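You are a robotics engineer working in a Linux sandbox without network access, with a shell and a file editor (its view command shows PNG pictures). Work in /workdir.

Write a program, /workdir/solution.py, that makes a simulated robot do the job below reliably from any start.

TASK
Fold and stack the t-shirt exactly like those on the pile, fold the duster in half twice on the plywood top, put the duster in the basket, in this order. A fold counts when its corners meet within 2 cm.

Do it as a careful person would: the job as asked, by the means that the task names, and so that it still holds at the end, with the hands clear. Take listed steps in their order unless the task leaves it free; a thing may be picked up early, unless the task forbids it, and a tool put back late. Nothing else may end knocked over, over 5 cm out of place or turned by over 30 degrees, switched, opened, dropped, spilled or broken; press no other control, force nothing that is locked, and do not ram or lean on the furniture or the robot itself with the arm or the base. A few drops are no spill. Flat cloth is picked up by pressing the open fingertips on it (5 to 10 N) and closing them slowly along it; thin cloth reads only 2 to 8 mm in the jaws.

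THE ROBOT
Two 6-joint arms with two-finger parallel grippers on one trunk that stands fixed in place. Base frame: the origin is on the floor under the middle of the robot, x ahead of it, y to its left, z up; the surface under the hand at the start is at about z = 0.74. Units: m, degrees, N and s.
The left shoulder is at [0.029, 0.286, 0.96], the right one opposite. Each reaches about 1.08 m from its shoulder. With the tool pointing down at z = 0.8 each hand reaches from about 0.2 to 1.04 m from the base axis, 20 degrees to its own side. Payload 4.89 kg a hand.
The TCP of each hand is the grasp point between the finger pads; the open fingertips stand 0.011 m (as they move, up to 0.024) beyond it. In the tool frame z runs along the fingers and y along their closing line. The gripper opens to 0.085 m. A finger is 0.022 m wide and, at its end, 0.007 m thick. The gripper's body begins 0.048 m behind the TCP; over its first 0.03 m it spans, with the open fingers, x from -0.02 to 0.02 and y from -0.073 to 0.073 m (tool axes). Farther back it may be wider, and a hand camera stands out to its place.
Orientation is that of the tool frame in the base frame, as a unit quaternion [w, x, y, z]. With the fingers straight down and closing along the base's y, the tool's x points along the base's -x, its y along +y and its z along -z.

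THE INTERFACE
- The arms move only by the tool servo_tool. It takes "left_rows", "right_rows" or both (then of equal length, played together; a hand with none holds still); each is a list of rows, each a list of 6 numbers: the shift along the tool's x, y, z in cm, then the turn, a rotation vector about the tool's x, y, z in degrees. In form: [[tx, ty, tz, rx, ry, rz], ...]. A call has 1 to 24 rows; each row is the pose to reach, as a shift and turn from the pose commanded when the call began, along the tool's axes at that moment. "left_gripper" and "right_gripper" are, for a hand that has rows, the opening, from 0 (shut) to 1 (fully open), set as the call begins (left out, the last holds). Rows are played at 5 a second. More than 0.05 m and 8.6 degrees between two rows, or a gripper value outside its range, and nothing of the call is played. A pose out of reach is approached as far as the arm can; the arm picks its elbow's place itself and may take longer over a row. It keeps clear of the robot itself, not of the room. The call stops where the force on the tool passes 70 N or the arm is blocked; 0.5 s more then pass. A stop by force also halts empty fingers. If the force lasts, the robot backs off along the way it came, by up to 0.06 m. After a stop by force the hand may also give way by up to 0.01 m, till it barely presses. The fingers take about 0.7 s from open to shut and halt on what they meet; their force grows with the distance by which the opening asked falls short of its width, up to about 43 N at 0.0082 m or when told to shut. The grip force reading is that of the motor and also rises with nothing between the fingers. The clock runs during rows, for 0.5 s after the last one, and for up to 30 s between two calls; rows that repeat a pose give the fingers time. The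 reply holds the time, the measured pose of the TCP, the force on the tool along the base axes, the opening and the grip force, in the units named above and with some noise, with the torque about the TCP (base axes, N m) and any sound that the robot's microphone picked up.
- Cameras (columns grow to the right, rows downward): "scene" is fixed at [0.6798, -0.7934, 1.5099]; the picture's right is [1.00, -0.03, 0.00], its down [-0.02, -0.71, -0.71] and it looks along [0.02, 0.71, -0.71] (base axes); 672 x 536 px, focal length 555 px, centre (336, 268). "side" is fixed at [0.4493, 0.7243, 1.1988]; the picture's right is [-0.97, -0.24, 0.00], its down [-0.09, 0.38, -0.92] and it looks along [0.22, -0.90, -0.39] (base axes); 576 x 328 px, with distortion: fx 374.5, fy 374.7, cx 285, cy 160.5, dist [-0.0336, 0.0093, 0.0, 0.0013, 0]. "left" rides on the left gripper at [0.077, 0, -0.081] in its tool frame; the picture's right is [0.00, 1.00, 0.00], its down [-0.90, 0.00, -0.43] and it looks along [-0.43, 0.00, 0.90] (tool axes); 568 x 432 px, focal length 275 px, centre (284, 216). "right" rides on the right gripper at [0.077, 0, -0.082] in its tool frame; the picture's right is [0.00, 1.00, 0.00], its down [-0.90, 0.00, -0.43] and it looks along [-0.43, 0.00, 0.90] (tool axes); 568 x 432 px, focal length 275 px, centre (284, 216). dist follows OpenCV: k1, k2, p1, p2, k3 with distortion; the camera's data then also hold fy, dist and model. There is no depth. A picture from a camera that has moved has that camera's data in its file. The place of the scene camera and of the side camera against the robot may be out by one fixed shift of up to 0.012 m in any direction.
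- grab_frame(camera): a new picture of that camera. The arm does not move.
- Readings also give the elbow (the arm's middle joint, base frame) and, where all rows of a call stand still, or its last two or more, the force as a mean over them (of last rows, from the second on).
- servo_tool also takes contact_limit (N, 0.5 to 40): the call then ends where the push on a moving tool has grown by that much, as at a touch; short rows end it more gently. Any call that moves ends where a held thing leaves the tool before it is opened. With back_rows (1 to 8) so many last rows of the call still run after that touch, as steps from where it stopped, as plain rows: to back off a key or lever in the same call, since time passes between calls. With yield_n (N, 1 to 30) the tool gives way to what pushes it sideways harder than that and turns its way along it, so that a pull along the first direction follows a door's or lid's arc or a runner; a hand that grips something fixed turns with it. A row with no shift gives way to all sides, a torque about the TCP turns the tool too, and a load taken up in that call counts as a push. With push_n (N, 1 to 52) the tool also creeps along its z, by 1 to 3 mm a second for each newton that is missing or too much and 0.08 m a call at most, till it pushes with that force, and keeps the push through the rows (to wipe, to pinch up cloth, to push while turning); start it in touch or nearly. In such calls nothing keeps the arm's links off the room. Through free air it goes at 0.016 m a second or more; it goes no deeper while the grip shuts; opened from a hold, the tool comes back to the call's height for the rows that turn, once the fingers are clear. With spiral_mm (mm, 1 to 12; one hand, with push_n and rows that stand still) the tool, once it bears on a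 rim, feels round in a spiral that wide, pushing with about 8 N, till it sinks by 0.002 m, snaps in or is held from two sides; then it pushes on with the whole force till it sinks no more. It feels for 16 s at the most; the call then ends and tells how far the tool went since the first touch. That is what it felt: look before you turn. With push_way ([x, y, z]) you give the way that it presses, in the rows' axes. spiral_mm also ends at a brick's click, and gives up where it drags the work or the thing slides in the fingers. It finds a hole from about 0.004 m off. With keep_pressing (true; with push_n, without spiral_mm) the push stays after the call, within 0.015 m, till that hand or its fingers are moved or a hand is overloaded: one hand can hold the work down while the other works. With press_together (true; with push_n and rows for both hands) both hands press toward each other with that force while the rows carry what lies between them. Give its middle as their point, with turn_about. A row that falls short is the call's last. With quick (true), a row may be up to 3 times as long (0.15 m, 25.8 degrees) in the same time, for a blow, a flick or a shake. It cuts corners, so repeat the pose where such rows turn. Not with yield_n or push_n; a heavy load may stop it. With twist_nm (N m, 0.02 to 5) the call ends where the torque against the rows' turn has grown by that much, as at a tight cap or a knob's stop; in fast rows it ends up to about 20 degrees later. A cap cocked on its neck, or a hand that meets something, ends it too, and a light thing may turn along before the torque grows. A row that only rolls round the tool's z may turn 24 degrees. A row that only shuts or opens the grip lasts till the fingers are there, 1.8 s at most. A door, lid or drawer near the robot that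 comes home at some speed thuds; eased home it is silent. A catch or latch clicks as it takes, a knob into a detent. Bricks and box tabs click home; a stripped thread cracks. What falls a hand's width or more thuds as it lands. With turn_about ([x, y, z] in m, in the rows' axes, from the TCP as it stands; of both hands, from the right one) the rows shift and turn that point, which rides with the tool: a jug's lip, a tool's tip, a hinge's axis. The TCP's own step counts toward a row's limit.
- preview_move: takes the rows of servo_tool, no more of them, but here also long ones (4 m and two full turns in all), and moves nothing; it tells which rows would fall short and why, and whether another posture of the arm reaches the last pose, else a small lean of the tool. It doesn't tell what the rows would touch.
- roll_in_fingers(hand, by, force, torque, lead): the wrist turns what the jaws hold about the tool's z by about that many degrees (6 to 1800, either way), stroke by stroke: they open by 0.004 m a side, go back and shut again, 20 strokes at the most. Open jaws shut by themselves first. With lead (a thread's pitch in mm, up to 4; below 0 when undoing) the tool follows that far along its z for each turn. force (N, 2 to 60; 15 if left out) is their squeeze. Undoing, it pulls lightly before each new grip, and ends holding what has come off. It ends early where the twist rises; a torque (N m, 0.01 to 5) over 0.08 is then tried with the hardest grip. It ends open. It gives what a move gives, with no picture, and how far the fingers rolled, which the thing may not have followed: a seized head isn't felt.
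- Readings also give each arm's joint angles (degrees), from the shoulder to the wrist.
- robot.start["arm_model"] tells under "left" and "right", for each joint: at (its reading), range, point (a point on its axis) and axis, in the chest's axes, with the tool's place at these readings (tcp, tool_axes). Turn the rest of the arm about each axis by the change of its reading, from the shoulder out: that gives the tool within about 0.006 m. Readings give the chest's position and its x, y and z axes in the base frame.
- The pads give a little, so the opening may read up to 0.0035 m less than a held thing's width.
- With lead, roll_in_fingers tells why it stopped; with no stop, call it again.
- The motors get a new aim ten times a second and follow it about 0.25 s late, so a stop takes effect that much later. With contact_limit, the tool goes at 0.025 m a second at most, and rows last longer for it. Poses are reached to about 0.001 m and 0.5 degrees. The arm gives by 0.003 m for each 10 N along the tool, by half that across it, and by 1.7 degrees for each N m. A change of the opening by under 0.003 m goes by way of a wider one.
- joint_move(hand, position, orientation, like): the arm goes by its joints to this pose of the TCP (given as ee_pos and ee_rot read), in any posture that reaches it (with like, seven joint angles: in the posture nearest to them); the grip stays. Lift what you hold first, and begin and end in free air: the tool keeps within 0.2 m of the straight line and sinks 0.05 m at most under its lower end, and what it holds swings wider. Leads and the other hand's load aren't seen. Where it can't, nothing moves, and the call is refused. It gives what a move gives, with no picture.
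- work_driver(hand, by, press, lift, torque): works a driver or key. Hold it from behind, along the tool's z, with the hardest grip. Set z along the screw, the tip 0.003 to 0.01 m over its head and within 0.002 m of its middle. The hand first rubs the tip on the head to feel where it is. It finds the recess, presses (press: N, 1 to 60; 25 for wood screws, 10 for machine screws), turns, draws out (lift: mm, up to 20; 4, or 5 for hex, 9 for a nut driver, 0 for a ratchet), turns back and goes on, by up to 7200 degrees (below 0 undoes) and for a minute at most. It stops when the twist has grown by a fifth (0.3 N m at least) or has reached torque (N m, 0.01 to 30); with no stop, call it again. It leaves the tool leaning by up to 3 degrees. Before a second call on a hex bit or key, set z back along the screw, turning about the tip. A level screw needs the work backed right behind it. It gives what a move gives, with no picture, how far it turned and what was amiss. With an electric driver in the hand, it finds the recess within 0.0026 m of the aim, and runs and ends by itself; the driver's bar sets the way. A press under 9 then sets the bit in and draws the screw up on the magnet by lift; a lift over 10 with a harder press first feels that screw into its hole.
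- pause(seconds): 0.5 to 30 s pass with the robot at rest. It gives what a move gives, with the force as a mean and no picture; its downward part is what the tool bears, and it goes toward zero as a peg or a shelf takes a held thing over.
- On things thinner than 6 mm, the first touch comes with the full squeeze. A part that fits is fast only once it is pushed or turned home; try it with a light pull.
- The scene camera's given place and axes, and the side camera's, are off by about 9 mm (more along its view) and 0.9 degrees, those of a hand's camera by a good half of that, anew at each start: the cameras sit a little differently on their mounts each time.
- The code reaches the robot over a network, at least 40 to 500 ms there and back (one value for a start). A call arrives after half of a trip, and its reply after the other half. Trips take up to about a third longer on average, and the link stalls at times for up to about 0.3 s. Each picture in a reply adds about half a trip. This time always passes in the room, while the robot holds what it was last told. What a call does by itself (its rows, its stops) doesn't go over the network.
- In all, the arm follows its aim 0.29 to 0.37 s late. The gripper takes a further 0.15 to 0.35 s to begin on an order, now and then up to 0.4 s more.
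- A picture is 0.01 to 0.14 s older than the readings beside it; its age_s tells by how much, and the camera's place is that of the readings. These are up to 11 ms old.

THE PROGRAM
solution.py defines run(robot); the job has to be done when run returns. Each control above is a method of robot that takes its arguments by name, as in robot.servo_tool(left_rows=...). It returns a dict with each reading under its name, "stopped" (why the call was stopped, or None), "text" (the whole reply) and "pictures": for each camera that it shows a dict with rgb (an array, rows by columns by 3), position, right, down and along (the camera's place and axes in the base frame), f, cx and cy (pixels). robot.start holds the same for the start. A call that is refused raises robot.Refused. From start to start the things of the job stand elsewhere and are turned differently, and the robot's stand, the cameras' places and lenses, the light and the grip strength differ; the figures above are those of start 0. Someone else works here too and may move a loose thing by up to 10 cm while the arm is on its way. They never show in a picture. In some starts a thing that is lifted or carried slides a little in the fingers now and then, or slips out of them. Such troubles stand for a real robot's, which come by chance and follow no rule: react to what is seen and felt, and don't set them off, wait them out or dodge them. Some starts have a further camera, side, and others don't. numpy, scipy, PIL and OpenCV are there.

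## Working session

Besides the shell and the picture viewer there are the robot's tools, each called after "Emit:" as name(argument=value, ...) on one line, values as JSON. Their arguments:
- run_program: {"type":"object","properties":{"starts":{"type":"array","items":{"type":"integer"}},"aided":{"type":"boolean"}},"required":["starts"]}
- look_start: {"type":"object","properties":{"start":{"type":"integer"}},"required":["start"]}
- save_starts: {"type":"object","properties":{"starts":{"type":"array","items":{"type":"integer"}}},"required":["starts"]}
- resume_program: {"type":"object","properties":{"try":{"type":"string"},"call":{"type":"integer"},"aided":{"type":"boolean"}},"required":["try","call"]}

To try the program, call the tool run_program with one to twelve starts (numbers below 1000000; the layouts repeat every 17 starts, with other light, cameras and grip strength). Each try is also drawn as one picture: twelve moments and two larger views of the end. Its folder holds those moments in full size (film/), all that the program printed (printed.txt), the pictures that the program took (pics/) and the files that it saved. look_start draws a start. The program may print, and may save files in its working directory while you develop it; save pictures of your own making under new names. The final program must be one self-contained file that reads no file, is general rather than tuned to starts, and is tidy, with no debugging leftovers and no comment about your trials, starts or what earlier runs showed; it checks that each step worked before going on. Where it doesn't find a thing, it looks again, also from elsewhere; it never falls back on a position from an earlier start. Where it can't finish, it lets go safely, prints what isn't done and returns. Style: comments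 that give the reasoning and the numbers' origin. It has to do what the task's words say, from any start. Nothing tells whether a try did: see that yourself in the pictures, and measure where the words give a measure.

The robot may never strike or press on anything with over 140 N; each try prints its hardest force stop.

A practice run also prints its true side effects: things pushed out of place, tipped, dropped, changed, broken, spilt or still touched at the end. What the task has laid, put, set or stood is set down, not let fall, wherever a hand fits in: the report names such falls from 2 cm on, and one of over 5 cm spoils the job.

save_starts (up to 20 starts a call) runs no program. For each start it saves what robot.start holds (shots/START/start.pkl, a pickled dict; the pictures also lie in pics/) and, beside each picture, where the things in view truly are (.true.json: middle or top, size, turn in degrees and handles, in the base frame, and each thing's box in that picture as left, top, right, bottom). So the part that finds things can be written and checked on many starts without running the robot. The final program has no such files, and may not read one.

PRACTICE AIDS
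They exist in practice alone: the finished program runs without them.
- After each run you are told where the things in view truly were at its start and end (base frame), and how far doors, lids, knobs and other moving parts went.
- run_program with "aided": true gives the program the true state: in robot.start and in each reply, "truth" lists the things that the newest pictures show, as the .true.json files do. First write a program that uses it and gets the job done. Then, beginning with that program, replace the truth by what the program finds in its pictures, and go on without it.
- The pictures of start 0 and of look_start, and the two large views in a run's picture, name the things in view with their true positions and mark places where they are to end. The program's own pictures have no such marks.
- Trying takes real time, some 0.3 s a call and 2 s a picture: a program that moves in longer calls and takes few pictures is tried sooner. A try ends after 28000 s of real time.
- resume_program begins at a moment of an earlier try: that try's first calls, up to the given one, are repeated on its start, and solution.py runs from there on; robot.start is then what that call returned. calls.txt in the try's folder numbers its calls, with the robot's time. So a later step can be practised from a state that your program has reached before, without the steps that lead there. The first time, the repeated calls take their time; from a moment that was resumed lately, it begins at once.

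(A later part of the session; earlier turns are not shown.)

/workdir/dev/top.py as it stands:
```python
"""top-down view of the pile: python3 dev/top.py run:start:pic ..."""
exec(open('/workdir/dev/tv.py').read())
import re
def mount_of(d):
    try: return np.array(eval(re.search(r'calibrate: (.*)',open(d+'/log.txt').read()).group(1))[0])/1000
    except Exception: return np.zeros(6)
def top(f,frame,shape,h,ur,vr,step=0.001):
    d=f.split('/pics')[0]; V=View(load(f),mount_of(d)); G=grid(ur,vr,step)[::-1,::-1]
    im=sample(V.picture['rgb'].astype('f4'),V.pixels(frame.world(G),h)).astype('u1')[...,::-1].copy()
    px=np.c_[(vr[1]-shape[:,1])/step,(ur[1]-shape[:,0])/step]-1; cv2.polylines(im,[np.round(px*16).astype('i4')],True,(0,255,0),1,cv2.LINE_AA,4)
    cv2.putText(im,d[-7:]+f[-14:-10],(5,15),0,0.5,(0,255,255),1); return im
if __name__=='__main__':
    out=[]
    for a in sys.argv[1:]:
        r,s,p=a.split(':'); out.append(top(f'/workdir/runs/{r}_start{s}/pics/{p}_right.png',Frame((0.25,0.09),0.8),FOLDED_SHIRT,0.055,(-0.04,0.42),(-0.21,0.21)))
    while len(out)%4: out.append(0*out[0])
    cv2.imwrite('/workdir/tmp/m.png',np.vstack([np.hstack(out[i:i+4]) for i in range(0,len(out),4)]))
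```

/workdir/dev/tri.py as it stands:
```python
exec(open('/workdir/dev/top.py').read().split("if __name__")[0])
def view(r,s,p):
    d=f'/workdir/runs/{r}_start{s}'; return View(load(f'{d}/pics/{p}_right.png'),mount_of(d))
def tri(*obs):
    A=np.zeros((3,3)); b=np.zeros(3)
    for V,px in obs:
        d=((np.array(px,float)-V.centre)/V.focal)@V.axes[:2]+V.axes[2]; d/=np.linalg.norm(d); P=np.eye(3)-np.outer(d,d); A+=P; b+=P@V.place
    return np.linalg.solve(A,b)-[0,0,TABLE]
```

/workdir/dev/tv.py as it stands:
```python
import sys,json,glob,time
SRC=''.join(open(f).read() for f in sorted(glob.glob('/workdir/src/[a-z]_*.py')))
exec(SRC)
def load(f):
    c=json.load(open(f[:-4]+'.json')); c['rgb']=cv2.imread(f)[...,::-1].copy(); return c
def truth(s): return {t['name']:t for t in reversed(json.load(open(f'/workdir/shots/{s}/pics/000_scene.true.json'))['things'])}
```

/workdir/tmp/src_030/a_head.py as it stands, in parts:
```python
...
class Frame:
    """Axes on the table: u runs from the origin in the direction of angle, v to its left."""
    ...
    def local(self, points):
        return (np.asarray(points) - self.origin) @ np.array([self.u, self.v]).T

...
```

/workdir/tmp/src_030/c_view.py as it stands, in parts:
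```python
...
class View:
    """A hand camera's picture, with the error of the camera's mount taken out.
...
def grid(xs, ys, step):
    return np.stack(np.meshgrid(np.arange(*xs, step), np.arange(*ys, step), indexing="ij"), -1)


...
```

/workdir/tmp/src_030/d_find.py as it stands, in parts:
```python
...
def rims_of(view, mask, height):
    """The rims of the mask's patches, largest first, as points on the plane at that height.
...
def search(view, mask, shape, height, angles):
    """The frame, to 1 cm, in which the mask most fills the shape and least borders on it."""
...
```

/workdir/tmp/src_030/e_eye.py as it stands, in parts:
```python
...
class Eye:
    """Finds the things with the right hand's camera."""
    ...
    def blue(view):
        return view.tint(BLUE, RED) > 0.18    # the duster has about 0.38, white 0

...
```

```bash
cd /workdir && python3 dev/corner.py 026 && cp tmp/m.png tmp/c026.png; python3 dev/corner.py 029 && cp tmp/m.png tmp/c029.png; cat dev/e10.py | head -80; cat dev/e13.py; grep -n -i "slant" runs/026_start416/log.txt | head
```

```text
# the second fold, photographed
def drag_away(A):
    g=np.array([0.55,-0.74])
    A.go({'right':pose(g,0.15,90)}); A.pinch({'right':pose(g,0,90)},0.04,0,7)
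    A.holding=set(); A.go({'right':pose(g+[0,-0.05],0.05,90)},{'right':pose((0.5,-1.1),0.1,90)},step=0.045); A.let_go(0.05,['right'],0.2)
def experiment(robot):
    J=Job(robot); n=robot.number; G=globals(); A=J.arms
    G.update(CORNER_GAP=0.1,INSET=(0.004,0.011)[n%2],SLANT=0.1); robot.say('vary',INSET)
    J.eye.calibrate(); drag_away(J.arms)
    flat=J.eye.find_duster(0,OVER_BASKET,0.016); length,width=flat.size
    J.fold_once(flat); find_half=partial(J.find_fold,HALF_PLACE,(length/2,width)); half=find_half()
    old=Job.carry
    def snap(): robot.grab_frame(camera='right'); robot.say('   snap')
    def carry(self,hold,*st,**k):
        if len(st)==4: snap()
        old(self,hold,*st,**k)
    Job.carry=carry; J.fold_again(half)
    J.packet=J.find_packet((width/2,length/2))
    P=J.packet.frame; peek(J,'right',(*P.point(0.06,0),0.0),(*P.point(0.06,-0.2),0.2),P.angle+90)
    G['SLANT']=0.2; J.put_duster_away(); D=J.find_in_basket()
    for sl in (0.3,0.1):
        G['SLANT']=sl; J.lay_in_basket_again(D); D=J.find_in_basket()
        P=J.basket.frame; peek(J,'right',(*P.point(0.07,0),0.0),(*P.point(0.07,-0.2),0.22),P.angle+90)
    print('all done')
def run(robot):
    robot=Logged(robot); _watch(robot)
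    try: experiment(robot)
    except Exception:
        import traceback; robot.say('      !!',traceback.format_exc()[-900:]); print('crashed, see log')

# force one redo after the trial lift in each duster step
def drag_away(A):
    g=np.array([0.55,-0.74])
    A.go({'right':pose(g,0.15,90)}); A.pinch({'right':pose(g,0,90)},0.04,0,7)
    A.holding=set(); A.go({'right':pose(g+[0,-0.05],0.05,90)},{'right':pose((0.5,-1.1),0.1,90)},step=0.045); A.let_go(0.05,['right'],0.2)
def experiment(robot):
    J=Job(robot); n=robot.number; G=globals(); A=J.arms
    G.update(CORNER_GAP=0.1,REDO_BOTH=n>450); robot.say('vary',REDO_BOTH)
    J.eye.calibrate(); drag_away(J.arms)
    old=Job.loose_hands; S=dict(k=0)
    def loose(self,grip):
        S['k']+=1; r=old(self,grip); robot.say('   check',[A.opening(h) for h in HANDS],r)
        return ['left'] if S['k']==2 and not r else r
    Job.loose_hands=loose
    flat=J.eye.find_duster(0,OVER_BASKET,0.016); length,width=flat.size
    J.fold_once(flat); find_half=partial(J.find_fold,HALF_PLACE,(length/2,width)); half=find_half()
    S['k']=0; J.fold_again(half)
    J.packet=J.find_packet((width/2,length/2))
    P=J.packet.frame; peek(J,'right',(*P.point(0.06,0),0.0),(*P.point(0.06,-0.2),0.2),P.angle+90)
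    print('all done')
def run(robot):
    robot=Logged(robot); _watch(robot)
    try: experiment(robot)
    except Exception:
        import traceback; robot.say('      !!',traceback.format_exc()[-900:]); print('crashed, see log')
```

View /workdir/tmp/c026.png

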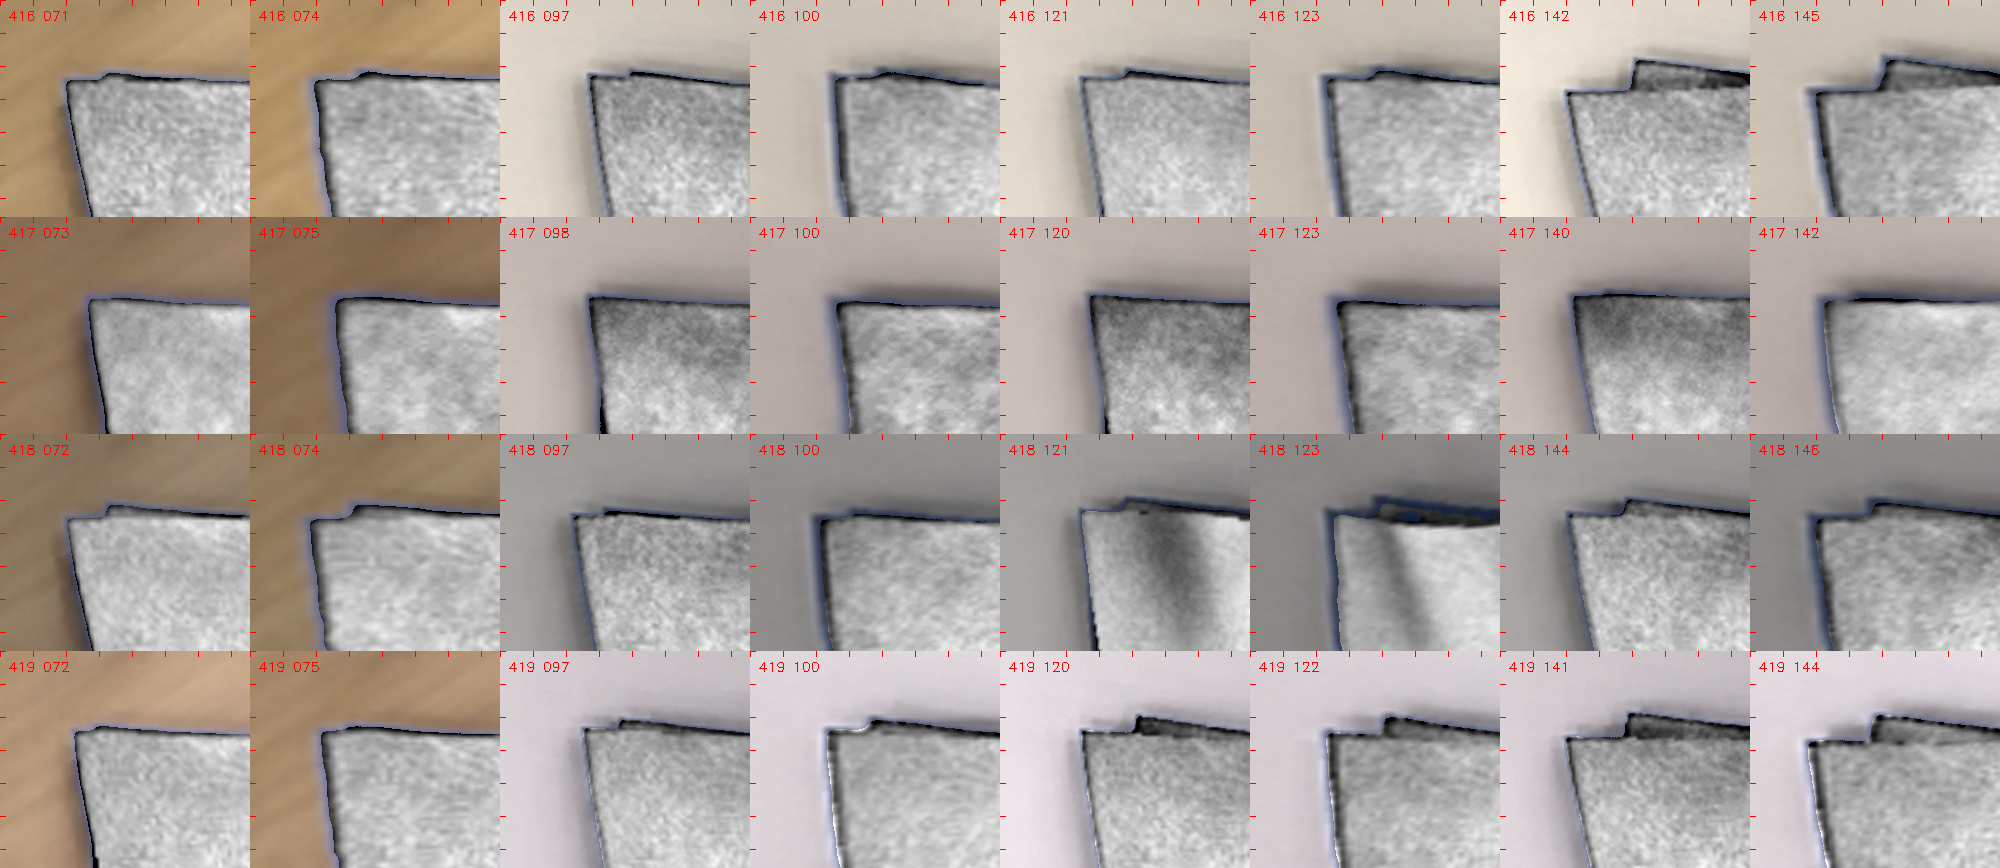

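View /workdir/tmp/c029.png

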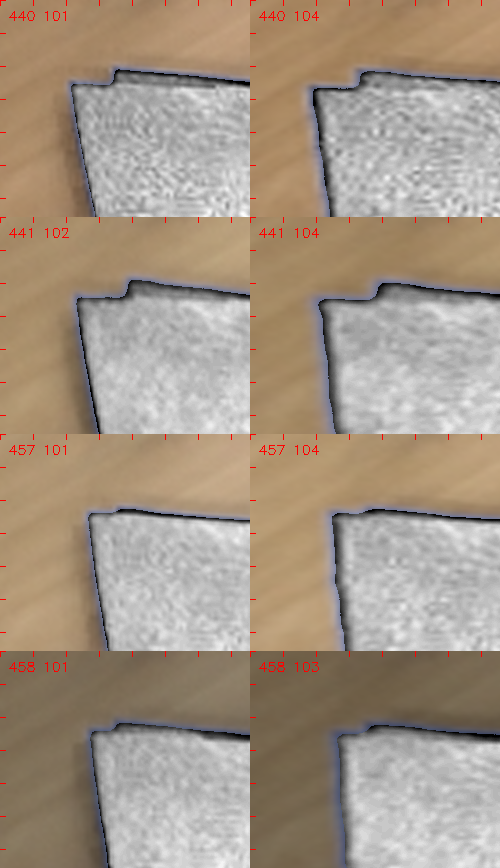

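```bash
cd /workdir && cat dev/tri.py | head -40; cat dev/strips.py; cat dev/watch.py; cat dev/proxy.py; ls runs/030_start450; cat runs/030_start450/printed.txt
```

```text
exec(open('/workdir/dev/top.py').read().split("if __name__")[0])
def view(r,s,p):
    d=f'/workdir/runs/{r}_start{s}'; return View(load(f'{d}/pics/{p}_right.png'),mount_of(d))
def tri(*obs):
    A=np.zeros((3,3)); b=np.zeros(3)
    for V,px in obs:
        d=((np.array(px,float)-V.centre)/V.focal)@V.axes[:2]+V.axes[2]; d/=np.linalg.norm(d); P=np.eye(3)-np.outer(d,d); A+=P; b+=P@V.place
    return np.linalg.solve(A,b)-[0,0,TABLE]
"""the half-folded strips, rectified: python3 dev/strips.py least_worst NNN..."""
exec(open('/workdir/dev/tri.py').read())
out=[]
for r in sys.argv[2:]:
  for d in sorted(glob.glob(f'/workdir/runs/{r}_start*')):
    pics=sorted(f for f in glob.glob(d+'/pics/*.png') if not f.split('/')[-1].startswith('000'))
    L=open(d+'/log.txt').read().split('\n'); k=-1
    for i,l in enumerate(L):
        if not re.match(r'#\d+ picture',l): continue
        k+=1; m=re.search(r'find_duster: (\[.*?\]) ([-\d.]+) size \[0\.12.*worst \[.*, (.*?)\]',L[i+1])
        if m:
            if float(m.group(3))>=float(sys.argv[1]):
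                im=top(pics[k],Frame(eval(m.group(1)),float(m.group(2))),rectangle(0.124,0.283),0.005,(-0.085,0.075),(-0.16,0.16),0.0005)
                g=cv2.cvtColor(im,cv2.COLOR_BGR2LAB); g[...,0]=cv2.createCLAHE(3,(2,2)).apply(g[...,0]); out.append(cv2.cvtColor(g,cv2.COLOR_LAB2BGR))
            break
while len(out)%3: out.append(0*out[0])
cv2.imwrite('/workdir/tmp/m.png',np.vstack([np.hstack(out[i:i+3]) for i in range(0,len(out),3)]))

def _watch(robot):
    say=robot.say
    def show(S): return S and f"{np.round(S.frame.origin,3).tolist()} {S.frame.angle:.1f} size {np.round(np.ptp(S.shape,axis=0),3).tolist()} worst {np.round(np.percentile(distance_to(S.shape,S.frame.local(S.edges[S.covers(S.edges,0.04)])),[50,90,100]),3).tolist()}"
    def spy(cls,name,fmt):
        old=getattr(cls,name)
        def new(self,*a,**k):
            r=old(self,*a,**k); say(f'   {name}:',fmt(self,r)); return r
        setattr(cls,name,new)
    spy(Eye,'find',lambda s,r:show(r)); spy(Eye,'find_duster',lambda s,r:r and show(r)+f' gap {r.corner_gap():.3f}'); spy(Eye,'has_moved',lambda s,r:r)
    spy(Eye,'calibrate',lambda s,r:(np.round(1000*s.mount,1).tolist(),round(float(s.orange_level),3)))
    spy(Arms,'pinch',lambda s,r:[s.opening(h) for h in HANDS]); spy(Eye,'has_gone',lambda s,r:r)
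    import builtins
    globals()['print']=lambda *a:(say('   PRINT',*a),builtins.print(*a))
    def peek(job,hand,target,eye,yaw):
        d=np.subtract(target,eye); t=np.degrees(np.arctan2(np.hypot(*d[:2]),-d[2]))
        spot=pose(eye,eye[2],yaw,(t-10)*unit(yaw)); spot[:3]-=tool_at(spot)[1].apply([0.077,0,-0.105])
        try:
            job.arms.go({hand:at_height(spot,spot[2]+0.12)},{hand:spot},rest=2,step=0.045); robot.grab_frame(camera=hand); job.arms.go({hand:at_height(spot,spot[2]+0.12)},step=0.045)
        except Interrupted as e: say('   peek',e)
    globals()['peek']=peek
    old_fold=Job.fold_duster; old_away=Job.put_duster_away
    def fold(self):
        if PEEK and self.pile:
            p=self.pile.frame; peek(self,'right',(*p.point(0.31,-0.14),0.045),(*p.point(0.31,-0.33),0.17),90)
            self.arms.go({'right':pose((0.5,-0.3),0.35,0)},step=0.045); peek(self,'left',(*p.point(0.27,0.14),0.045),(*p.point(0.27,0.33),0.17),-90)
        old_fold(self)
        if PEEK:
            G=self.packet.frame; peek(self,'right',(*G.point(0.06,0),0.0),(*G.point(0.06,-0.2),0.2),G.angle+90)
    Job.fold_duster=fold
    def away(self):
        try: old_away(self)
        finally:
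            if PEEK and self.basket:
                G=self.basket.frame; peek(self,'right',(*G.point(0.07,0),0.0),(*G.point(0.07,-0.2),0.22),G.angle+90)
    Job.put_duster_away=away
    def snap():
        for c in('scene','side'):
            if c in robot.start['pictures']: robot.grab_frame(camera=c)
    old_stack,old_carry=Job.stack,Job.carry
    def carry(self,hold,*st,**k):
        if len(st)==3 and len(st[2])==4:    # the lay on the pile
            mid=(st[0][0],*(0.65*np.r_[st[0][1:],0]+0.35*np.r_[st[1][1:]]))
            old_carry(self,hold,st[0],mid,**k); snap(); old_carry(self,hold,*st[1:],**k)
        else: old_carry(self,hold,*st,**k); snap()
    def stack(self,shirt):
        Job.carry=carry
        try: old_stack(self,shirt)
        finally: Job.carry=old_carry
    if globals().get('SNAP'): Job.stack=stack
    if 'vary' in globals(): vary(robot)
_run=run
def run(robot):
    robot=Logged(robot); _watch(robot)
    try: _run(robot)
    except Exception:
        import traceback; robot.say('      !!',traceback.format_exc()[-600:]); print('crashed, see log')
PEEK=globals().get("PEEK",False)


import os, time, re
class Logged:
    def __init__(s,robot):
        s.r=robot; s.start=robot.start; s.Refused=robot.Refused; s.f=open('log.txt','w'); s.t0=time.time(); s.n=0; s.truth={}
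        m=re.search(r'start(\d+)',os.getcwd()); s.number=int(m.group(1)) if m else 0
    def say(s,*a): s.f.write(' '.join(map(str,a))+'\n'); s.f.flush()
    def __getattr__(s,name):
        def f(**k):
            import inspect
            try: L=getattr(s.r,name)(**k)
            except Exception as e: s.say('      !! refused',name,e); raise
            s.n+=1
            for t in L.get('truth',[]): s.truth[t['name']]=t
            tag='/'.join(f'{x.function}' for x in inspect.stack(0)[1:5][::-1] if x.function not in('call','run','job','<module>'))
            if name=='grab_frame': s.say(f"#{s.n} picture {k['camera']}"); return L
            if name=='preview_move': s.say(f"#{s.n} preview",L['text']); return L
            if k.get('push_n'): tag+=' shut' if k.get('left_gripper',k.get('right_gripper'))==0 else ' push'
            s.say(f"#{s.n} [{time.time()-s.t0:.0f}s t={L['t']:.1f}] {tag}",*[f"| {h[0]} {np.round(L[h+'_ee_pos'],3).tolist()} F{L[h+'_ft_force']} o{L[h+'_opening']}" for h in HANDS if h+'_rows' in k])
            for l in L['text'].split('\n'):
                if not l.startswith(('left_','right_','chest','t:','left joints','right joints')): s.say('      !!',l,L['left_joint angles'],L['right_joint angles'])
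            return L
        return f
calls.txt
film
film.png
log.txt
pics
printed.txt
solution.py
Done: fold and stack the t-shirt
Done: fold the duster twice
Done: put the duster in the basket
```

```bash
cd /workdir && for s in 442 443 450 474; do echo == $s; awk '/Done: fold and stack/{p=1} p' runs/030_start$s/log.txt | grep -v "^#.*picture" | cut -c1-200 | grep -n -i -E "find|pinch|open|gap" | head -40; done
```

```text
== 442
7:   find_duster: [0.835, 0.081] 10.2 size [0.249, 0.282] worst [0.003, 0.008, 0.01] gap 0.007
11:#76 [1519s t=179.4] new/pinch/go | l [0.814, 0.202, 0.776] F[-0.8, -0.3, 0.5] o0.0452 | r [0.853, -0.031, 0.78] F[0.2, 0.1, -0.2] o0.0453
12:#77 [1524s t=181.0] pick_up/new/pinch push | l [0.814, 0.204, 0.767] F[1.1, -0.2, 8.2] o0.0457 | r [0.856, -0.034, 0.767] F[-0.9, 0.0, 7.8] o0.0455
13:#78 [1533s t=183.1] new/pinch/slide_fingers push | l [0.814, 0.203, 0.77] F[0.8, 0.2, 7.2] o0.0211 | r [0.856, -0.034, 0.77] F[-1.9, 0.3, 6.2] o0.0197
14:#79 [1561s t=189.1] new/pinch/slide_fingers shut | l [0.814, 0.203, 0.77] F[0.1, 0.0, 7.4] o0.0026 | r [0.856, -0.034, 0.77] F[0.2, 0.7, 7.3] o0.0026
15:   pinch: [0.0026, 0.0026]
23:   find_duster: [0.586, -0.319] 59.3 size [0.124, 0.282] worst [0.003, 0.005, 0.007] gap 0.000
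26:#91 [1659s t=217.7] new/pinch/go | l [0.607, -0.28, 0.774] F[-0.1, 0.2, 0.0] o0.0501 | r [0.56, -0.364, 0.776] F[0.5, -0.2, -0.2] o0.05
27:#92 [1664s t=219.3] pick_up/new/pinch push | l [0.607, -0.282, 0.763] F[-0.3, 0.6, 8.9] o0.0506 | r [0.56, -0.362, 0.763] F[-0.2, 0.4, 7.1] o0.0506
28:#93 [1670s t=220.4] pick_up/new/pinch push | l [0.607, -0.283, 0.763] F[-0.5, 0.5, 7.5] o0.0506 | r [0.56, -0.362, 0.763] F[-1.2, -0.9, 7.5] o0.0509
29:#94 [1679s t=222.5] new/pinch/slide_fingers push | l [0.608, -0.283, 0.766] F[0.2, -1.8, 6.6] o0.0222 | r [0.559, -0.362, 0.766] F[0.1, 1.5, 8.6] o0.0232
30:#95 [1716s t=228.5] new/pinch/slide_fingers shut | l [0.608, -0.283, 0.767] F[1.5, -0.4, 7.4] o0.0075 | r [0.559, -0.363, 0.767] F[1.6, 0.1, 2.2] o0.0034
31:   pinch: [0.0075, 0.0034]
38:   find_duster: [0.578, -0.296] -32.4 size [0.141, 0.124] worst [0.001, 0.004, 0.005] gap 0.008
42:   find: [0.828, 0.077] 11.0 size [0.29, 0.33] worst [0.002, 0.023, 0.039]
45:#111 [1832s t=263.7] new/pinch/go | l [0.541, -0.228, 0.775] F[0.3, 0.5, 0.4] o0.0395 | r [0.498, -0.299, 0.778] F[0.1, 0.1, -0.4] o0.0405
46:#112 [1835s t=265.3] pick_up/new/pinch push | l [0.543, -0.228, 0.769] F[-1.6, 2.3, 6.1] o0.0404 | r [0.499, -0.3, 0.769] F[-2.3, -0.9, 4.6] o0.041
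47:#113 [1841s t=266.8] new/pinch/slide_fingers push | l [0.542, -0.228, 0.768] F[-1.5, 2.3, 3.6] o0.0204 | r [0.498, -0.3, 0.768] F[-0.9, 0.2, 2.4] o0.0196
48:#114 [1851s t=268.9] new/pinch/slide_fingers shut | l [0.543, -0.228, 0.769] F[1.1, 0.0, 3.7] o0.006 | r [0.5, -0.3, 0.768] F[0.8, -0.5, 3.2] o0.0046
49:   pinch: [0.006, 0.0046]
58:   find_duster: [0.817, 0.076] 11.1 size [0.141, 0.124] worst [0.001, 0.003, 0.005] gap 0.007
== 443
7:   find_duster: [0.806, 0.098] -6.3 size [0.247, 0.283] worst [0.003, 0.007, 0.009] gap 0.008
11:#92 [2021s t=223.9] new/pinch/go | l [0.82, 0.221, 0.776] F[-0.1, 0.1, -0.1] o0.0455 | r [0.793, -0.017, 0.777] F[0.5, -0.4, -0.3] o0.0451
12:#93 [2026s t=225.5] pick_up/new/pinch push | l [0.82, 0.222, 0.767] F[-1.1, -0.4, 8.1] o0.0457 | r [0.794, -0.017, 0.767] F[-0.2, -0.3, 9.5] o0.0457
13:#94 [2036s t=227.7] new/pinch/slide_fingers push | l [0.82, 0.222, 0.77] F[-0.5, -0.2, 7.3] o0.0227 | r [0.794, -0.017, 0.77] F[0.5, -0.3, 7.7] o0.022
14:#95 [2065s t=233.6] new/pinch/slide_fingers shut | l [0.82, 0.222, 0.77] F[-0.2, 0.0, 6.3] o0.0032 | r [0.794, -0.017, 0.77] F[-1.5, 1.3, 6.4] o0.0025
15:   pinch: [0.0032, 0.0025]
23:   find_duster: [0.587, -0.322] 58.4 size [0.124, 0.283] worst [0.003, 0.007, 0.008] gap 0.002
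26:#107 [2155s t=262.8] new/pinch/go | l [0.609, -0.284, 0.775] F[0.7, -0.5, 0.0] o0.0505 | r [0.561, -0.364, 0.776] F[0.8, -0.2, 0.6] o0.0504
27:#108 [2160s t=264.4] pick_up/new/pinch push | l [0.61, -0.286, 0.763] F[0.0, 2.2, 8.4] o0.0512 | r [0.562, -0.363, 0.763] F[-1.7, -0.3, 4.5] o0.0504
28:#109 [2166s t=265.6] pick_up/new/pinch push | l [0.61, -0.286, 0.764] F[0.2, 2.7, 6.2] o0.0507 | r [0.562, -0.363, 0.763] F[-1.7, -0.2, 8.3] o0.0508
29:#110 [2178s t=267.9] new/pinch/slide_fingers push | l [0.61, -0.286, 0.766] F[1.5, -1.1, 7.3] o0.0238 | r [0.562, -0.363, 0.766] F[-1.6, 0.7, 8.1] o0.0247
30:#111 [2216s t=274.0] new/pinch/slide_fingers shut | l [0.61, -0.285, 0.767] F[1.1, 0.3, 7.9] o0.0065 | r [0.561, -0.363, 0.766] F[-1.1, 0.4, 6.3] o0.007
31:   pinch: [0.0065, 0.007]
38:   find_duster: [0.581, -0.296] -30.8 size [0.142, 0.124] worst [0.002, 0.003, 0.004] gap 0.006
42:   find: [0.805, 0.095] -5.1 size [0.29, 0.33] worst [0.003, 0.007, 0.037]
45:#127 [2316s t=310.5] new/pinch/go | l [0.543, -0.227, 0.776] F[-0.5, -0.7, -0.2] o0.0401 | r [0.499, -0.3, 0.779] F[0.9, -0.6, 0.2] o0.0401
46:#128 [2320s t=312.2] pick_up/new/pinch push | l [0.543, -0.229, 0.769] F[-1.7, 2.8, 5.2] o0.0409 | r [0.501, -0.3, 0.769] F[-2.3, -0.2, 5.6] o0.0401
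47:#129 [2326s t=314.0] new/pinch/slide_fingers push | l [0.543, -0.229, 0.768] F[-0.6, 1.9, 4.7] o0.0202 | r [0.501, -0.301, 0.769] F[-1.0, -1.4, 5.1] o0.0199
48:#130 [2334s t=315.6] new/pinch/slide_fingers shut | l [0.543, -0.23, 0.768] F[0.8, -0.9, 4.1] o0.0058 | r [0.501, -0.301, 0.768] F[-0.1, 0.1, 5.4] o0.0049
49:   pinch: [0.0058, 0.0049]
58:   find_duster: [0.793, 0.096] -6.1 size [0.142, 0.124] worst [0.002, 0.004, 0.007] gap 0.011
== 450
7:   find_duster: [0.855, 0.062] 1.8 size [0.246, 0.285] worst [0.003, 0.007, 0.01] gap 0.011
11:#76 [1725s t=186.6] new/pinch/go | l [0.852, 0.186, 0.776] F[1.0, 0.2, 0.1] o0.0452 | r [0.858, -0.054, 0.776] F[0.6, -0.3, -0.9] o0.0452
12:#77 [1730s t=188.2] pick_up/new/pinch push | l [0.852, 0.186, 0.767] F[-1.5, 0.1, 9.8] o0.0457 | r [0.858, -0.053, 0.767] F[-0.8, -0.7, 8.7] o0.0458
13:#78 [1739s t=190.3] new/pinch/slide_fingers push | l [0.852, 0.186, 0.77] F[0.8, 0.6, 6.2] o0.0214 | r [0.859, -0.053, 0.77] F[-0.5, 0.9, 7.8] o0.0199
14:#79 [1770s t=196.3] new/pinch/slide_fingers shut | l [0.851, 0.186, 0.77] F[-0.5, -0.2, 5.7] o0.003 | r [0.859, -0.053, 0.77] F[1.8, 0.1, 6.8] o0.0027
15:   pinch: [0.003, 0.0027]
23:   find_duster: [0.586, -0.319] 59.3 size [0.123, 0.285] worst [0.003, 0.005, 0.005] gap 0.003
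26:#91 [1862s t=225.4] new/pinch/go | l [0.608, -0.284, 0.774] F[0.8, -0.6, -0.3] o0.0504 | r [0.559, -0.364, 0.776] F[-0.1, 0.2, -0.1] o0.0498
27:#92 [1867s t=226.9] pick_up/new/pinch push | l [0.608, -0.283, 0.764] F[-0.2, 1.2, 7.8] o0.0507 | r [0.56, -0.363, 0.763] F[-0.9, 0.1, 6.9] o0.0506
28:#93 [1873s t=228.1] pick_up/new/pinch push | l [0.608, -0.283, 0.764] F[1.0, 1.2, 6.9] o0.0503 | r [0.56, -0.363, 0.763] F[-0.8, -0.2, 7.4] o0.0506
29:#94 [1882s t=230.1] new/pinch/slide_fingers push | l [0.608, -0.284, 0.767] F[0.8, 0.3, 8.4] o0.0206 | r [0.56, -0.363, 0.766] F[0.9, 0.5, 8.0] o0.0239
30:#95 [1905s t=236.1] new/pinch/slide_fingers shut | l [0.608, -0.284, 0.767] F[0.2, -1.2, 6.6] o0.007 | r [0.56, -0.363, 0.767] F[2.0, -1.1, 6.6] o0.0065
31:   pinch: [0.007, 0.0065]
38:   find_duster: [0.583, -0.294] -30.2 size [0.142, 0.123] worst [0.002, 0.004, 0.006] gap 0.003
42:   find: [0.849, 0.065] 2.9 size [0.29, 0.33] worst [0.005, 0.022, 0.039]
45:#111 [2017s t=272.7] new/pinch/go | l [0.544, -0.226, 0.776] F[-0.6, 0.2, -0.4] o0.0403 | r [0.5, -0.297, 0.778] F[-0.9, 0.4, -0.1] o0.0408
46:#112 [2022s t=274.3] pick_up/new/pinch push | l [0.545, -0.227, 0.769] F[-0.5, 2.1, 5.7] o0.0403 | r [0.501, -0.298, 0.769] F[-0.2, 1.1, 5.0] o0.0409
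47:#113 [2029s t=275.9] new/pinch/slide_fingers push | l [0.545, -0.228, 0.768] F[-1.1, 1.0, 5.4] o0.0205 | r [0.5, -0.299, 0.768] F[-0.8, 0.5, 2.0] o0.0193
48:#114 [2041s t=278.2] new/pinch/slide_fingers shut | l [0.545, -0.228, 0.771] F[-0.6, -0.6, 5.9] o0.0053 | r [0.501, -0.299, 0.768] F[-0.3, -0.1, 5.4] o0.0039
49:   pinch: [0.0053, 0.0039]
58:   find_duster: [0.837, 0.068] 5.0 size [0.142, 0.123] worst [0.002, 0.005, 0.009] gap 0.012
== 474
7:   find_duster: [0.788, 0.097] -2.6 size [0.25, 0.284] worst [0.003, 0.007, 0.009] gap 0.007
11:#92 [2146s t=223.1] new/pinch/go | l [0.792, 0.221, 0.776] F[-0.2, -0.2, 0.0] o0.0448 | r [0.782, -0.021, 0.776] F[-0.2, -0.1, -0.5] o0.0446
12:#93 [2150s t=224.7] pick_up/new/pinch push | l [0.794, 0.222, 0.767] F[-1.3, -0.4, 8.0] o0.0454 | r [0.783, -0.019, 0.767] F[-0.4, 0.2, 8.3] o0.0452
13:#94 [2159s t=226.7] new/pinch/slide_fingers push | l [0.795, 0.223, 0.769] F[-1.3, -0.5, 7.7] o0.022 | r [0.783, -0.019, 0.77] F[-0.2, 1.0, 7.1] o0.022
14:#95 [2191s t=232.7] new/pinch/slide_fingers shut | l [0.795, 0.222, 0.77] F[0.5, -1.7, 6.5] o0.0022 | r [0.783, -0.019, 0.77] F[-1.1, 1.1, 7.2] o0.0031
15:   pinch: [0.0022, 0.0031]
23:   find_duster: [0.588, -0.318] 57.4 size [0.125, 0.284] worst [0.004, 0.006, 0.017] gap 0.002
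26:#107 [2291s t=262.0] new/pinch/go | l [0.61, -0.28, 0.776] F[-0.8, 0.4, 0.2] o0.0502 | r [0.56, -0.362, 0.774] F[-0.7, -0.1, 0.0] o0.0505
27:#108 [2296s t=263.6] pick_up/new/pinch push | l [0.612, -0.284, 0.764] F[-0.4, 3.5, 9.4] o0.0507 | r [0.56, -0.363, 0.763] F[0.1, -0.3, 5.4] o0.0505
28:#109 [2300s t=264.8] pick_up/new/pinch push | l [0.612, -0.283, 0.764] F[-0.7, 1.5, 6.6] o0.0507 | r [0.56, -0.363, 0.763] F[-1.0, -1.6, 7.1] o0.0505
29:#110 [2308s t=266.6] new/pinch/slide_fingers push | l [0.612, -0.284, 0.767] F[1.4, -1.3, 7.0] o0.0254 | r [0.561, -0.362, 0.766] F[0.3, 0.5, 3.6] o0.0251
30:#111 [2320s t=268.9] new/pinch/slide_fingers shut | l [0.612, -0.283, 0.767] F[-0.6, -0.5, 5.3] o0.0061 | r [0.56, -0.362, 0.767] F[-1.4, 0.5, 7.0] o0.0035
31:   pinch: [0.0061, 0.0035]
38:   find_duster: [0.581, -0.294] -32.4 size [0.142, 0.125] worst [0.001, 0.003, 0.006] gap 0.004
42:   find: [0.787, 0.095] -1.7 size [0.29, 0.33] worst [0.002, 0.006, 0.039]
45:#127 [2448s t=305.4] new/pinch/go | l [0.545, -0.226, 0.774] F[0.3, 0.1, 0.2] o0.0401 | r [0.499, -0.298, 0.779] F[0.2, -0.3, 0.6] o0.0401
46:#128 [2451s t=307.0] pick_up/new/pinch push | l [0.546, -0.224, 0.769] F[-1.5, 1.9, 4.9] o0.0407 | r [0.501, -0.298, 0.769] F[-3.1, -2.2, 5.7] o0.0406
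47:#129 [2459s t=308.8] new/pinch/slide_fingers push | l [0.546, -0.224, 0.768] F[0.0, 1.1, 4.2] o0.0194 | r [0.502, -0.298, 0.768] F[0.0, -0.2, 4.0] o0.0202
48:#130 [2471s t=311.0] new/pinch/slide_fingers shut | l [0.546, -0.225, 0.768] F[0.0, -0.5, 5.7] o0.0058 | r [0.502, -0.298, 0.768] F[-0.6, -0.3, 4.5] o0.0042
49:   pinch: [0.0058, 0.0042]
58:   find_duster: [0.777, 0.092] -4.3 size [0.142, 0.125] worst [0.001, 0.003, 0.004] gap 0.008
```

```bash
cd /workdir && python3 dev/pk.py 026 240 && cp tmp/m.png tmp/pk026.png; python3 dev/corner.py 025 && cp tmp/m.png tmp/c025.png; python3 dev/corner.py 027 && cp tmp/m.png tmp/c027.png; python3 dev/corner.py 028 && cp tmp/m.png tmp/c028.png; grep -h -E "vary|pinch:" runs/026_start41*/log.txt | tr '\n' ' '
```

```text
vary 0.004    pinch: [0.0855, 0.004]    pinch: [0.0023, 0.0022]    pinch: [0.0067, 0.0039]    pinch: [0.006, 0.0047]    pinch: [0.0056, 0.0044]    pinch: [0.0056, 0.0045] vary 0.011    pinch: [0.0851, 0.0037]    pinch: [0.0031, 0.0024]    pinch: [0.0057, 0.0044]    pinch: [0.0057, 0.0042]    pinch: [0.0056, 0.0042]    pinch: [0.0026, 0.0044] vary 0.004    pinch: [0.085, 0.004]    pinch: [0.0026, 0.0027]    pinch: [0.0079, 0.0052]    pinch: [0.0062, 0.0044]    pinch: [0.0043, 0.0042]    pinch: [0.0055, 0.0043] vary 0.011    pinch: [0.0854, 0.0031]    pinch: [0.0023, 0.0027]    pinch: [0.0072, 0.0049]    pinch: [0.0065, 0.0045]    pinch: [0.012, 0.0039]    pinch: [0.0073, 0.0041] 
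```

View /workdir/tmp/pk026.png

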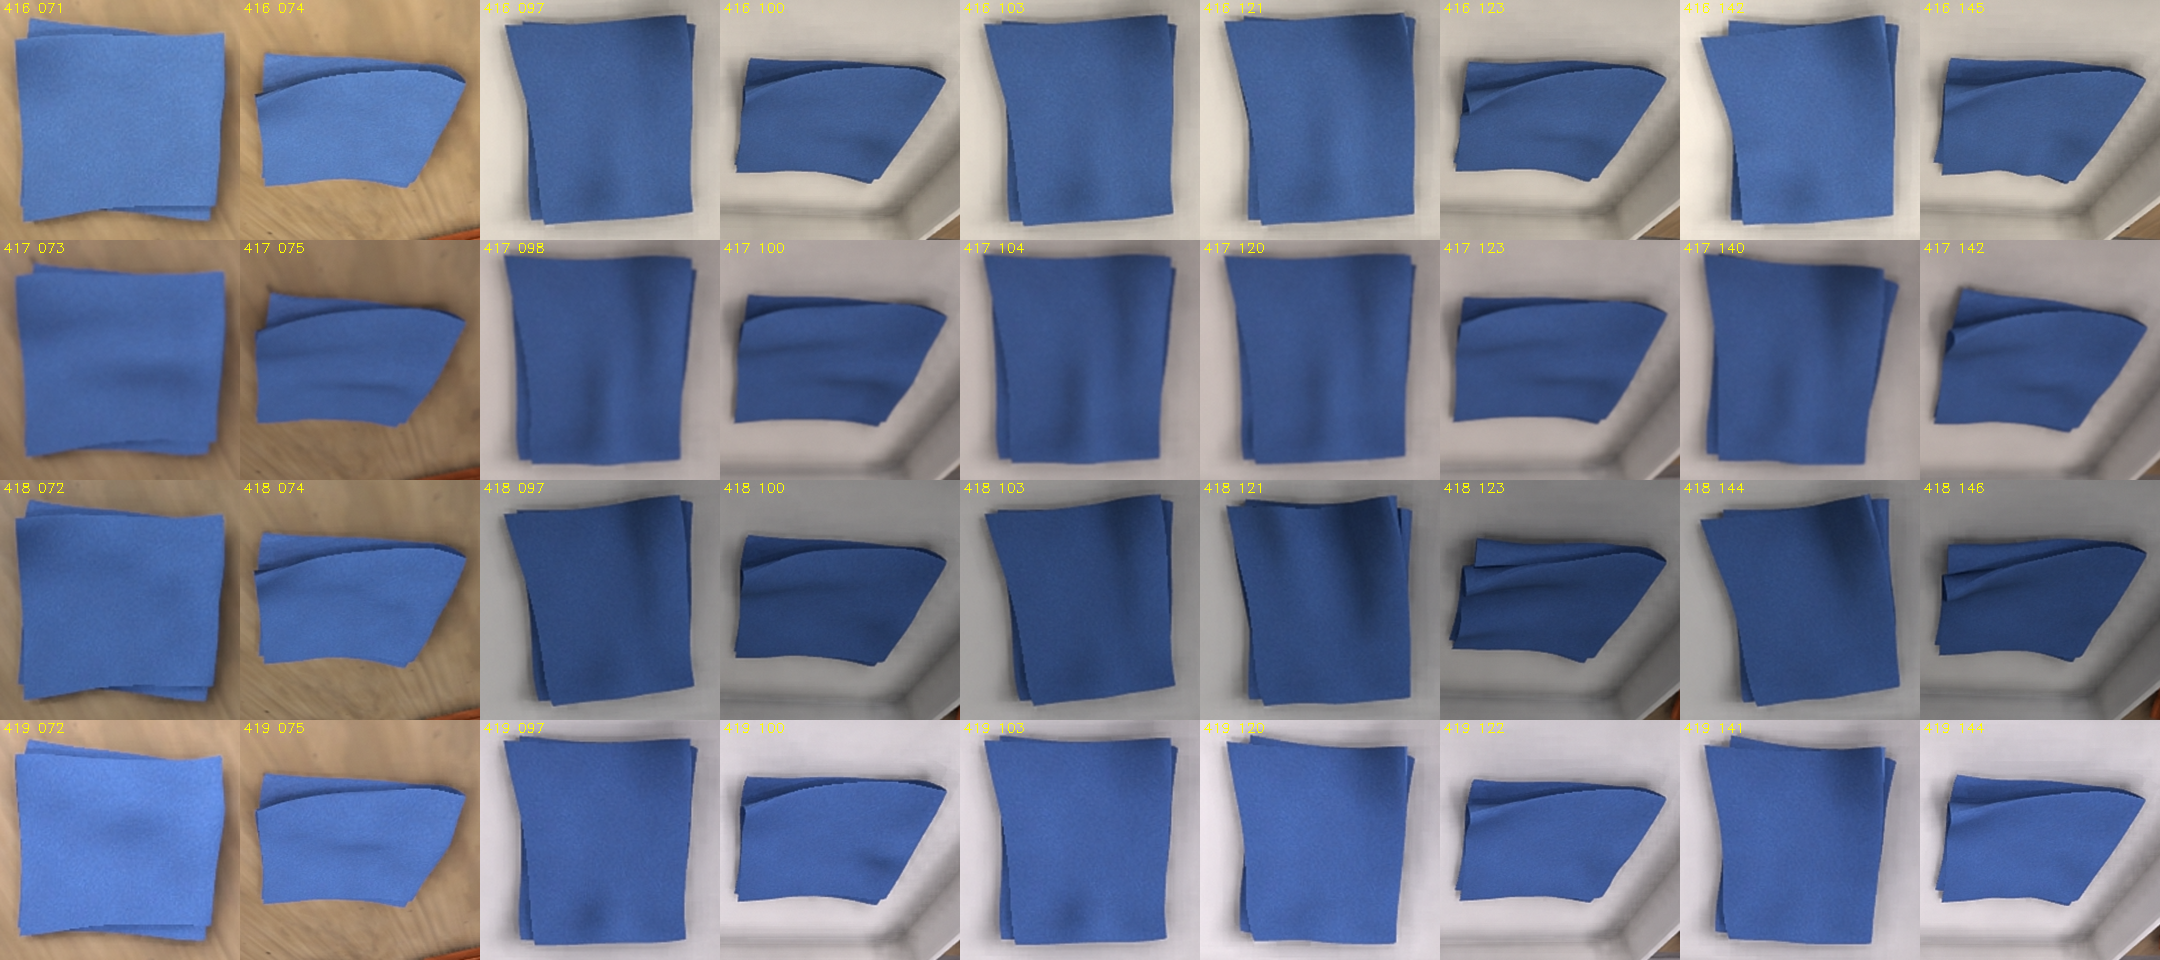

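```bash
cd /workdir && python3 dev/strips.py 0 030 029 026 && cat dev/top.py | head -40
```

```text
"""top-down view of the pile: python3 dev/top.py run:start:pic ..."""
exec(open('/workdir/dev/tv.py').read())
import re
def mount_of(d):
    try: return np.array(eval(re.search(r'calibrate: (.*)',open(d+'/log.txt').read()).group(1))[0])/1000
    except Exception: return np.zeros(6)
def top(f,frame,shape,h,ur,vr,step=0.001):
    d=f.split('/pics')[0]; V=View(load(f),mount_of(d)); G=grid(ur,vr,step)[::-1,::-1]
    im=sample(V.picture['rgb'].astype('f4'),V.pixels(frame.world(G),h)).astype('u1')[...,::-1].copy()
    px=np.c_[(vr[1]-shape[:,1])/step,(ur[1]-shape[:,0])/step]-1; cv2.polylines(im,[np.round(px*16).astype('i4')],True,(0,255,0),1,cv2.LINE_AA,4)
    cv2.putText(im,d[-7:]+f[-14:-10],(5,15),0,0.5,(0,255,255),1); return im
if __name__=='__main__':
    out=[]
    for a in sys.argv[1:]:
        r,s,p=a.split(':'); out.append(top(f'/workdir/runs/{r}_start{s}/pics/{p}_right.png',Frame((0.25,0.09),0.8),FOLDED_SHIRT,0.055,(-0.04,0.42),(-0.21,0.21)))
    while len(out)%4: out.append(0*out[0])
    cv2.imwrite('/workdir/tmp/m.png',np.vstack([np.hstack(out[i:i+4]) for i in range(0,len(out),4)]))
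```

View /workdir/tmp/m.png

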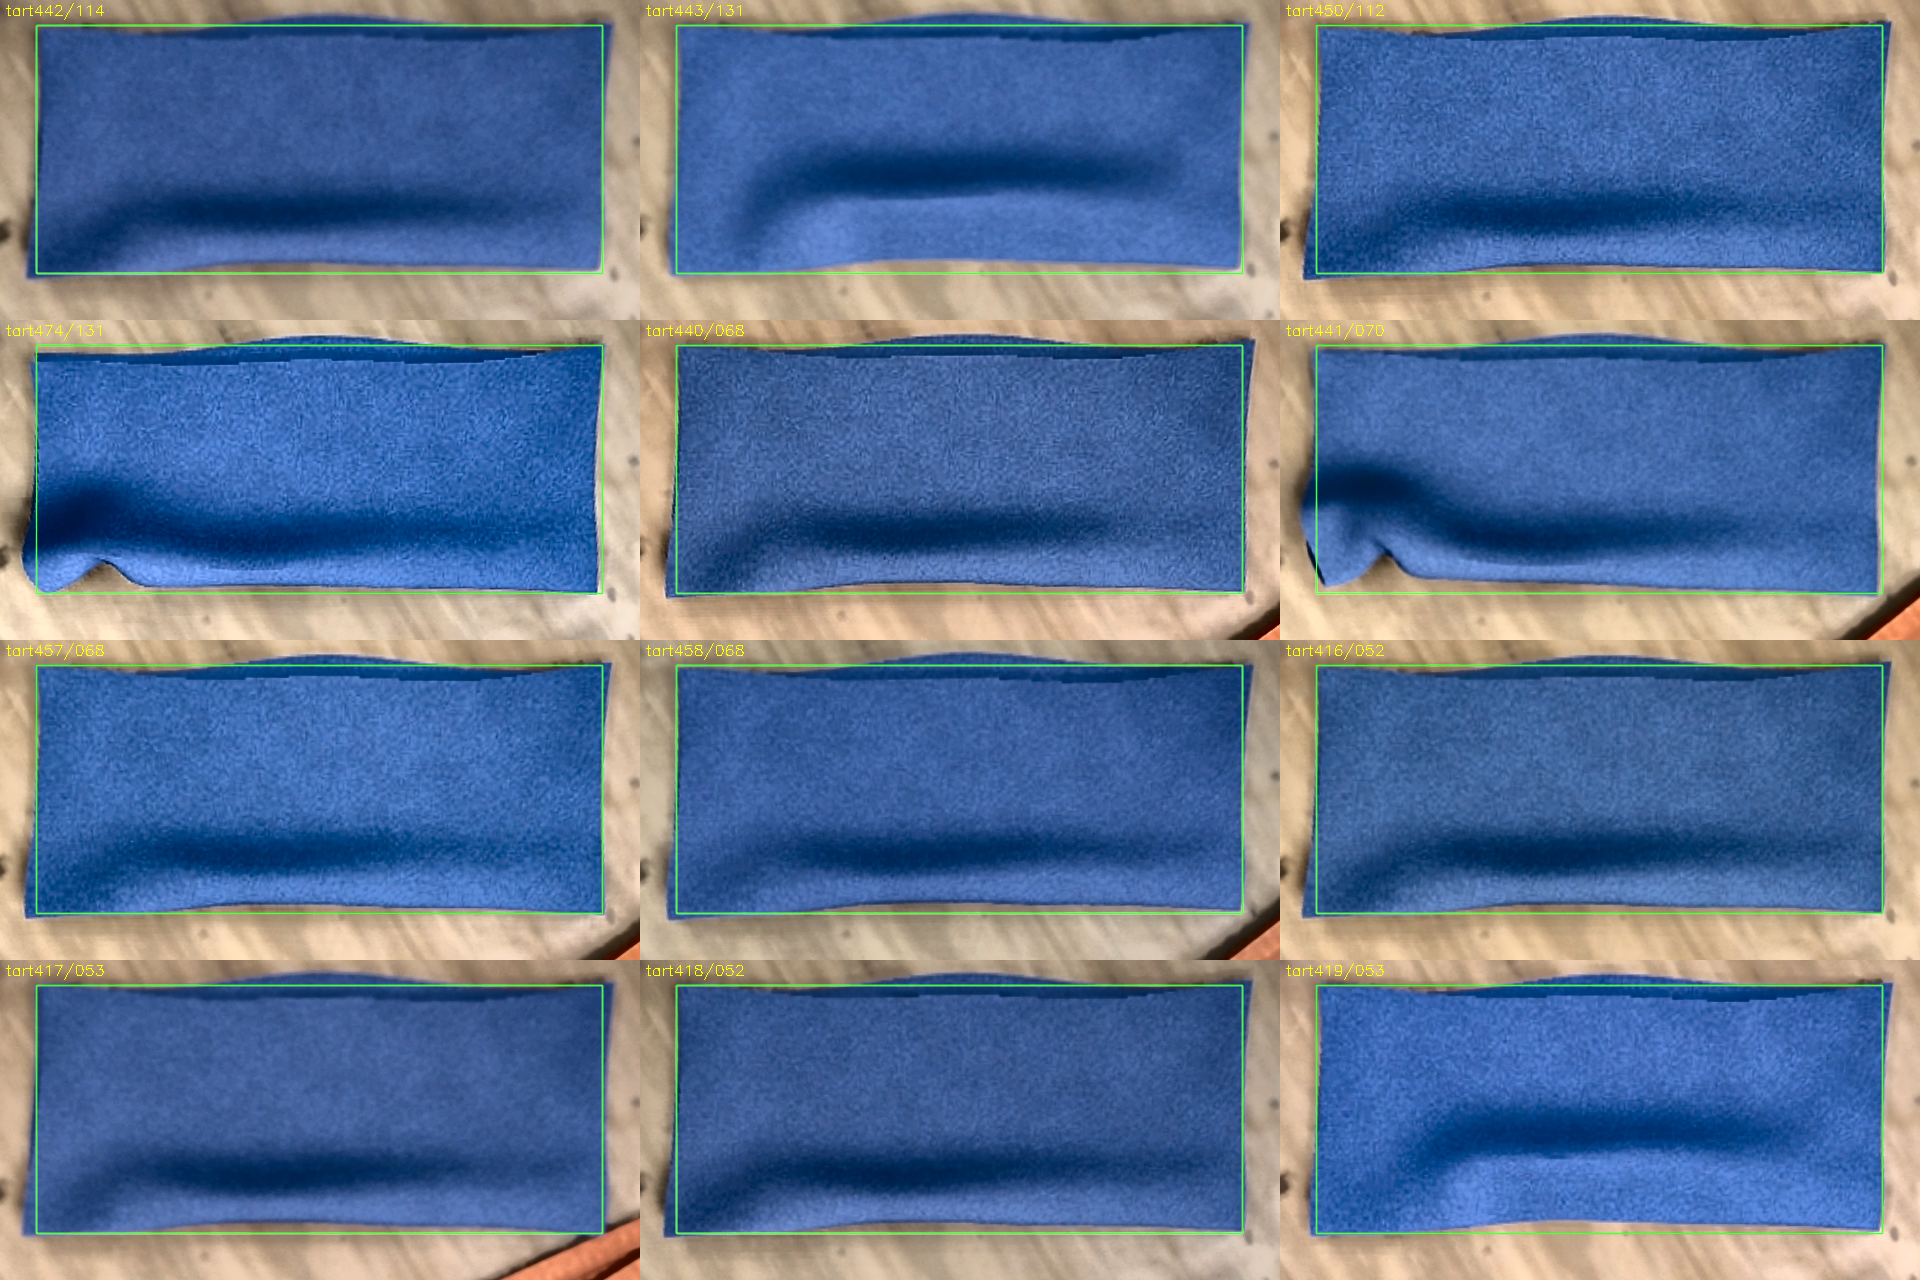

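```bash
cd /workdir && cat > dev/edge.py <<'EOF'
"""flat duster's long edges against the strip's outline: python3 dev/edge.py NNN..."""
exec(open('/workdir/dev/tri.py').read())
import matplotlib; matplotlib.use('Agg'); import matplotlib.pyplot as plt
ds=[d for r in sys.argv[1:] for d in sorted(glob.glob(f'/workdir/runs/{r}_start*'))]
fig,ax=plt.subplots(len(ds),1,figsize=(14,2.2*len(ds)))
for d,a in zip(ds,ax):
    pics=sorted(f for f in glob.glob(d+'/pics/*.png') if not f.split('/')[-1].startswith('000'))
    L=open(d+'/log.txt').read().split('\n'); k=-1; got={}
    for i,l in enumerate(L):
        if not re.match(r'#\d+ picture',l): continue
        k+=1; m=re.search(r'find_duster: (\[.*?\]) ([-\d.]+) size \[(0\.2|0\.12)',L[i+1])
        if m and m.group(3) not in got:
            V=View(load(pics[k]),mount_of(d)); rim=rims_of(V,Eye.blue(V),0.005 if m.group(3)=='0.2' else 0.003)[0][0]
            got[m.group(3)]=Frame(eval(m.group(1)),float(m.group(2))).local(rim)*1000
    f,s=got['0.2'],got['0.12']
    a.plot(-f[f[:,0]>100,1],f[f[:,0]>100,0]-62,'r.',ms=2); a.plot(-f[f[:,0]<-100,1],-f[f[:,0]<-100,0]-62,'b.',ms=2)
    a.plot(-s[s[:,0]>40,1],s[s[:,0]>40,0],'k.',ms=2); a.set_title(d[-12:]); a.grid(); a.set_ylim(45,75)
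plt.tight_layout(); plt.savefig('/workdir/tmp/m.png',dpi=80)
EOF
python3 dev/edge.py 030 2>&1 | tail -3
```

```text
    import matplotlib; matplotlib.use('Agg'); import matplotlib.pyplot as plt
    ^^^^^^^^^^^^^^^^^
ModuleNotFoundError: No module named 'matplotlib'
```

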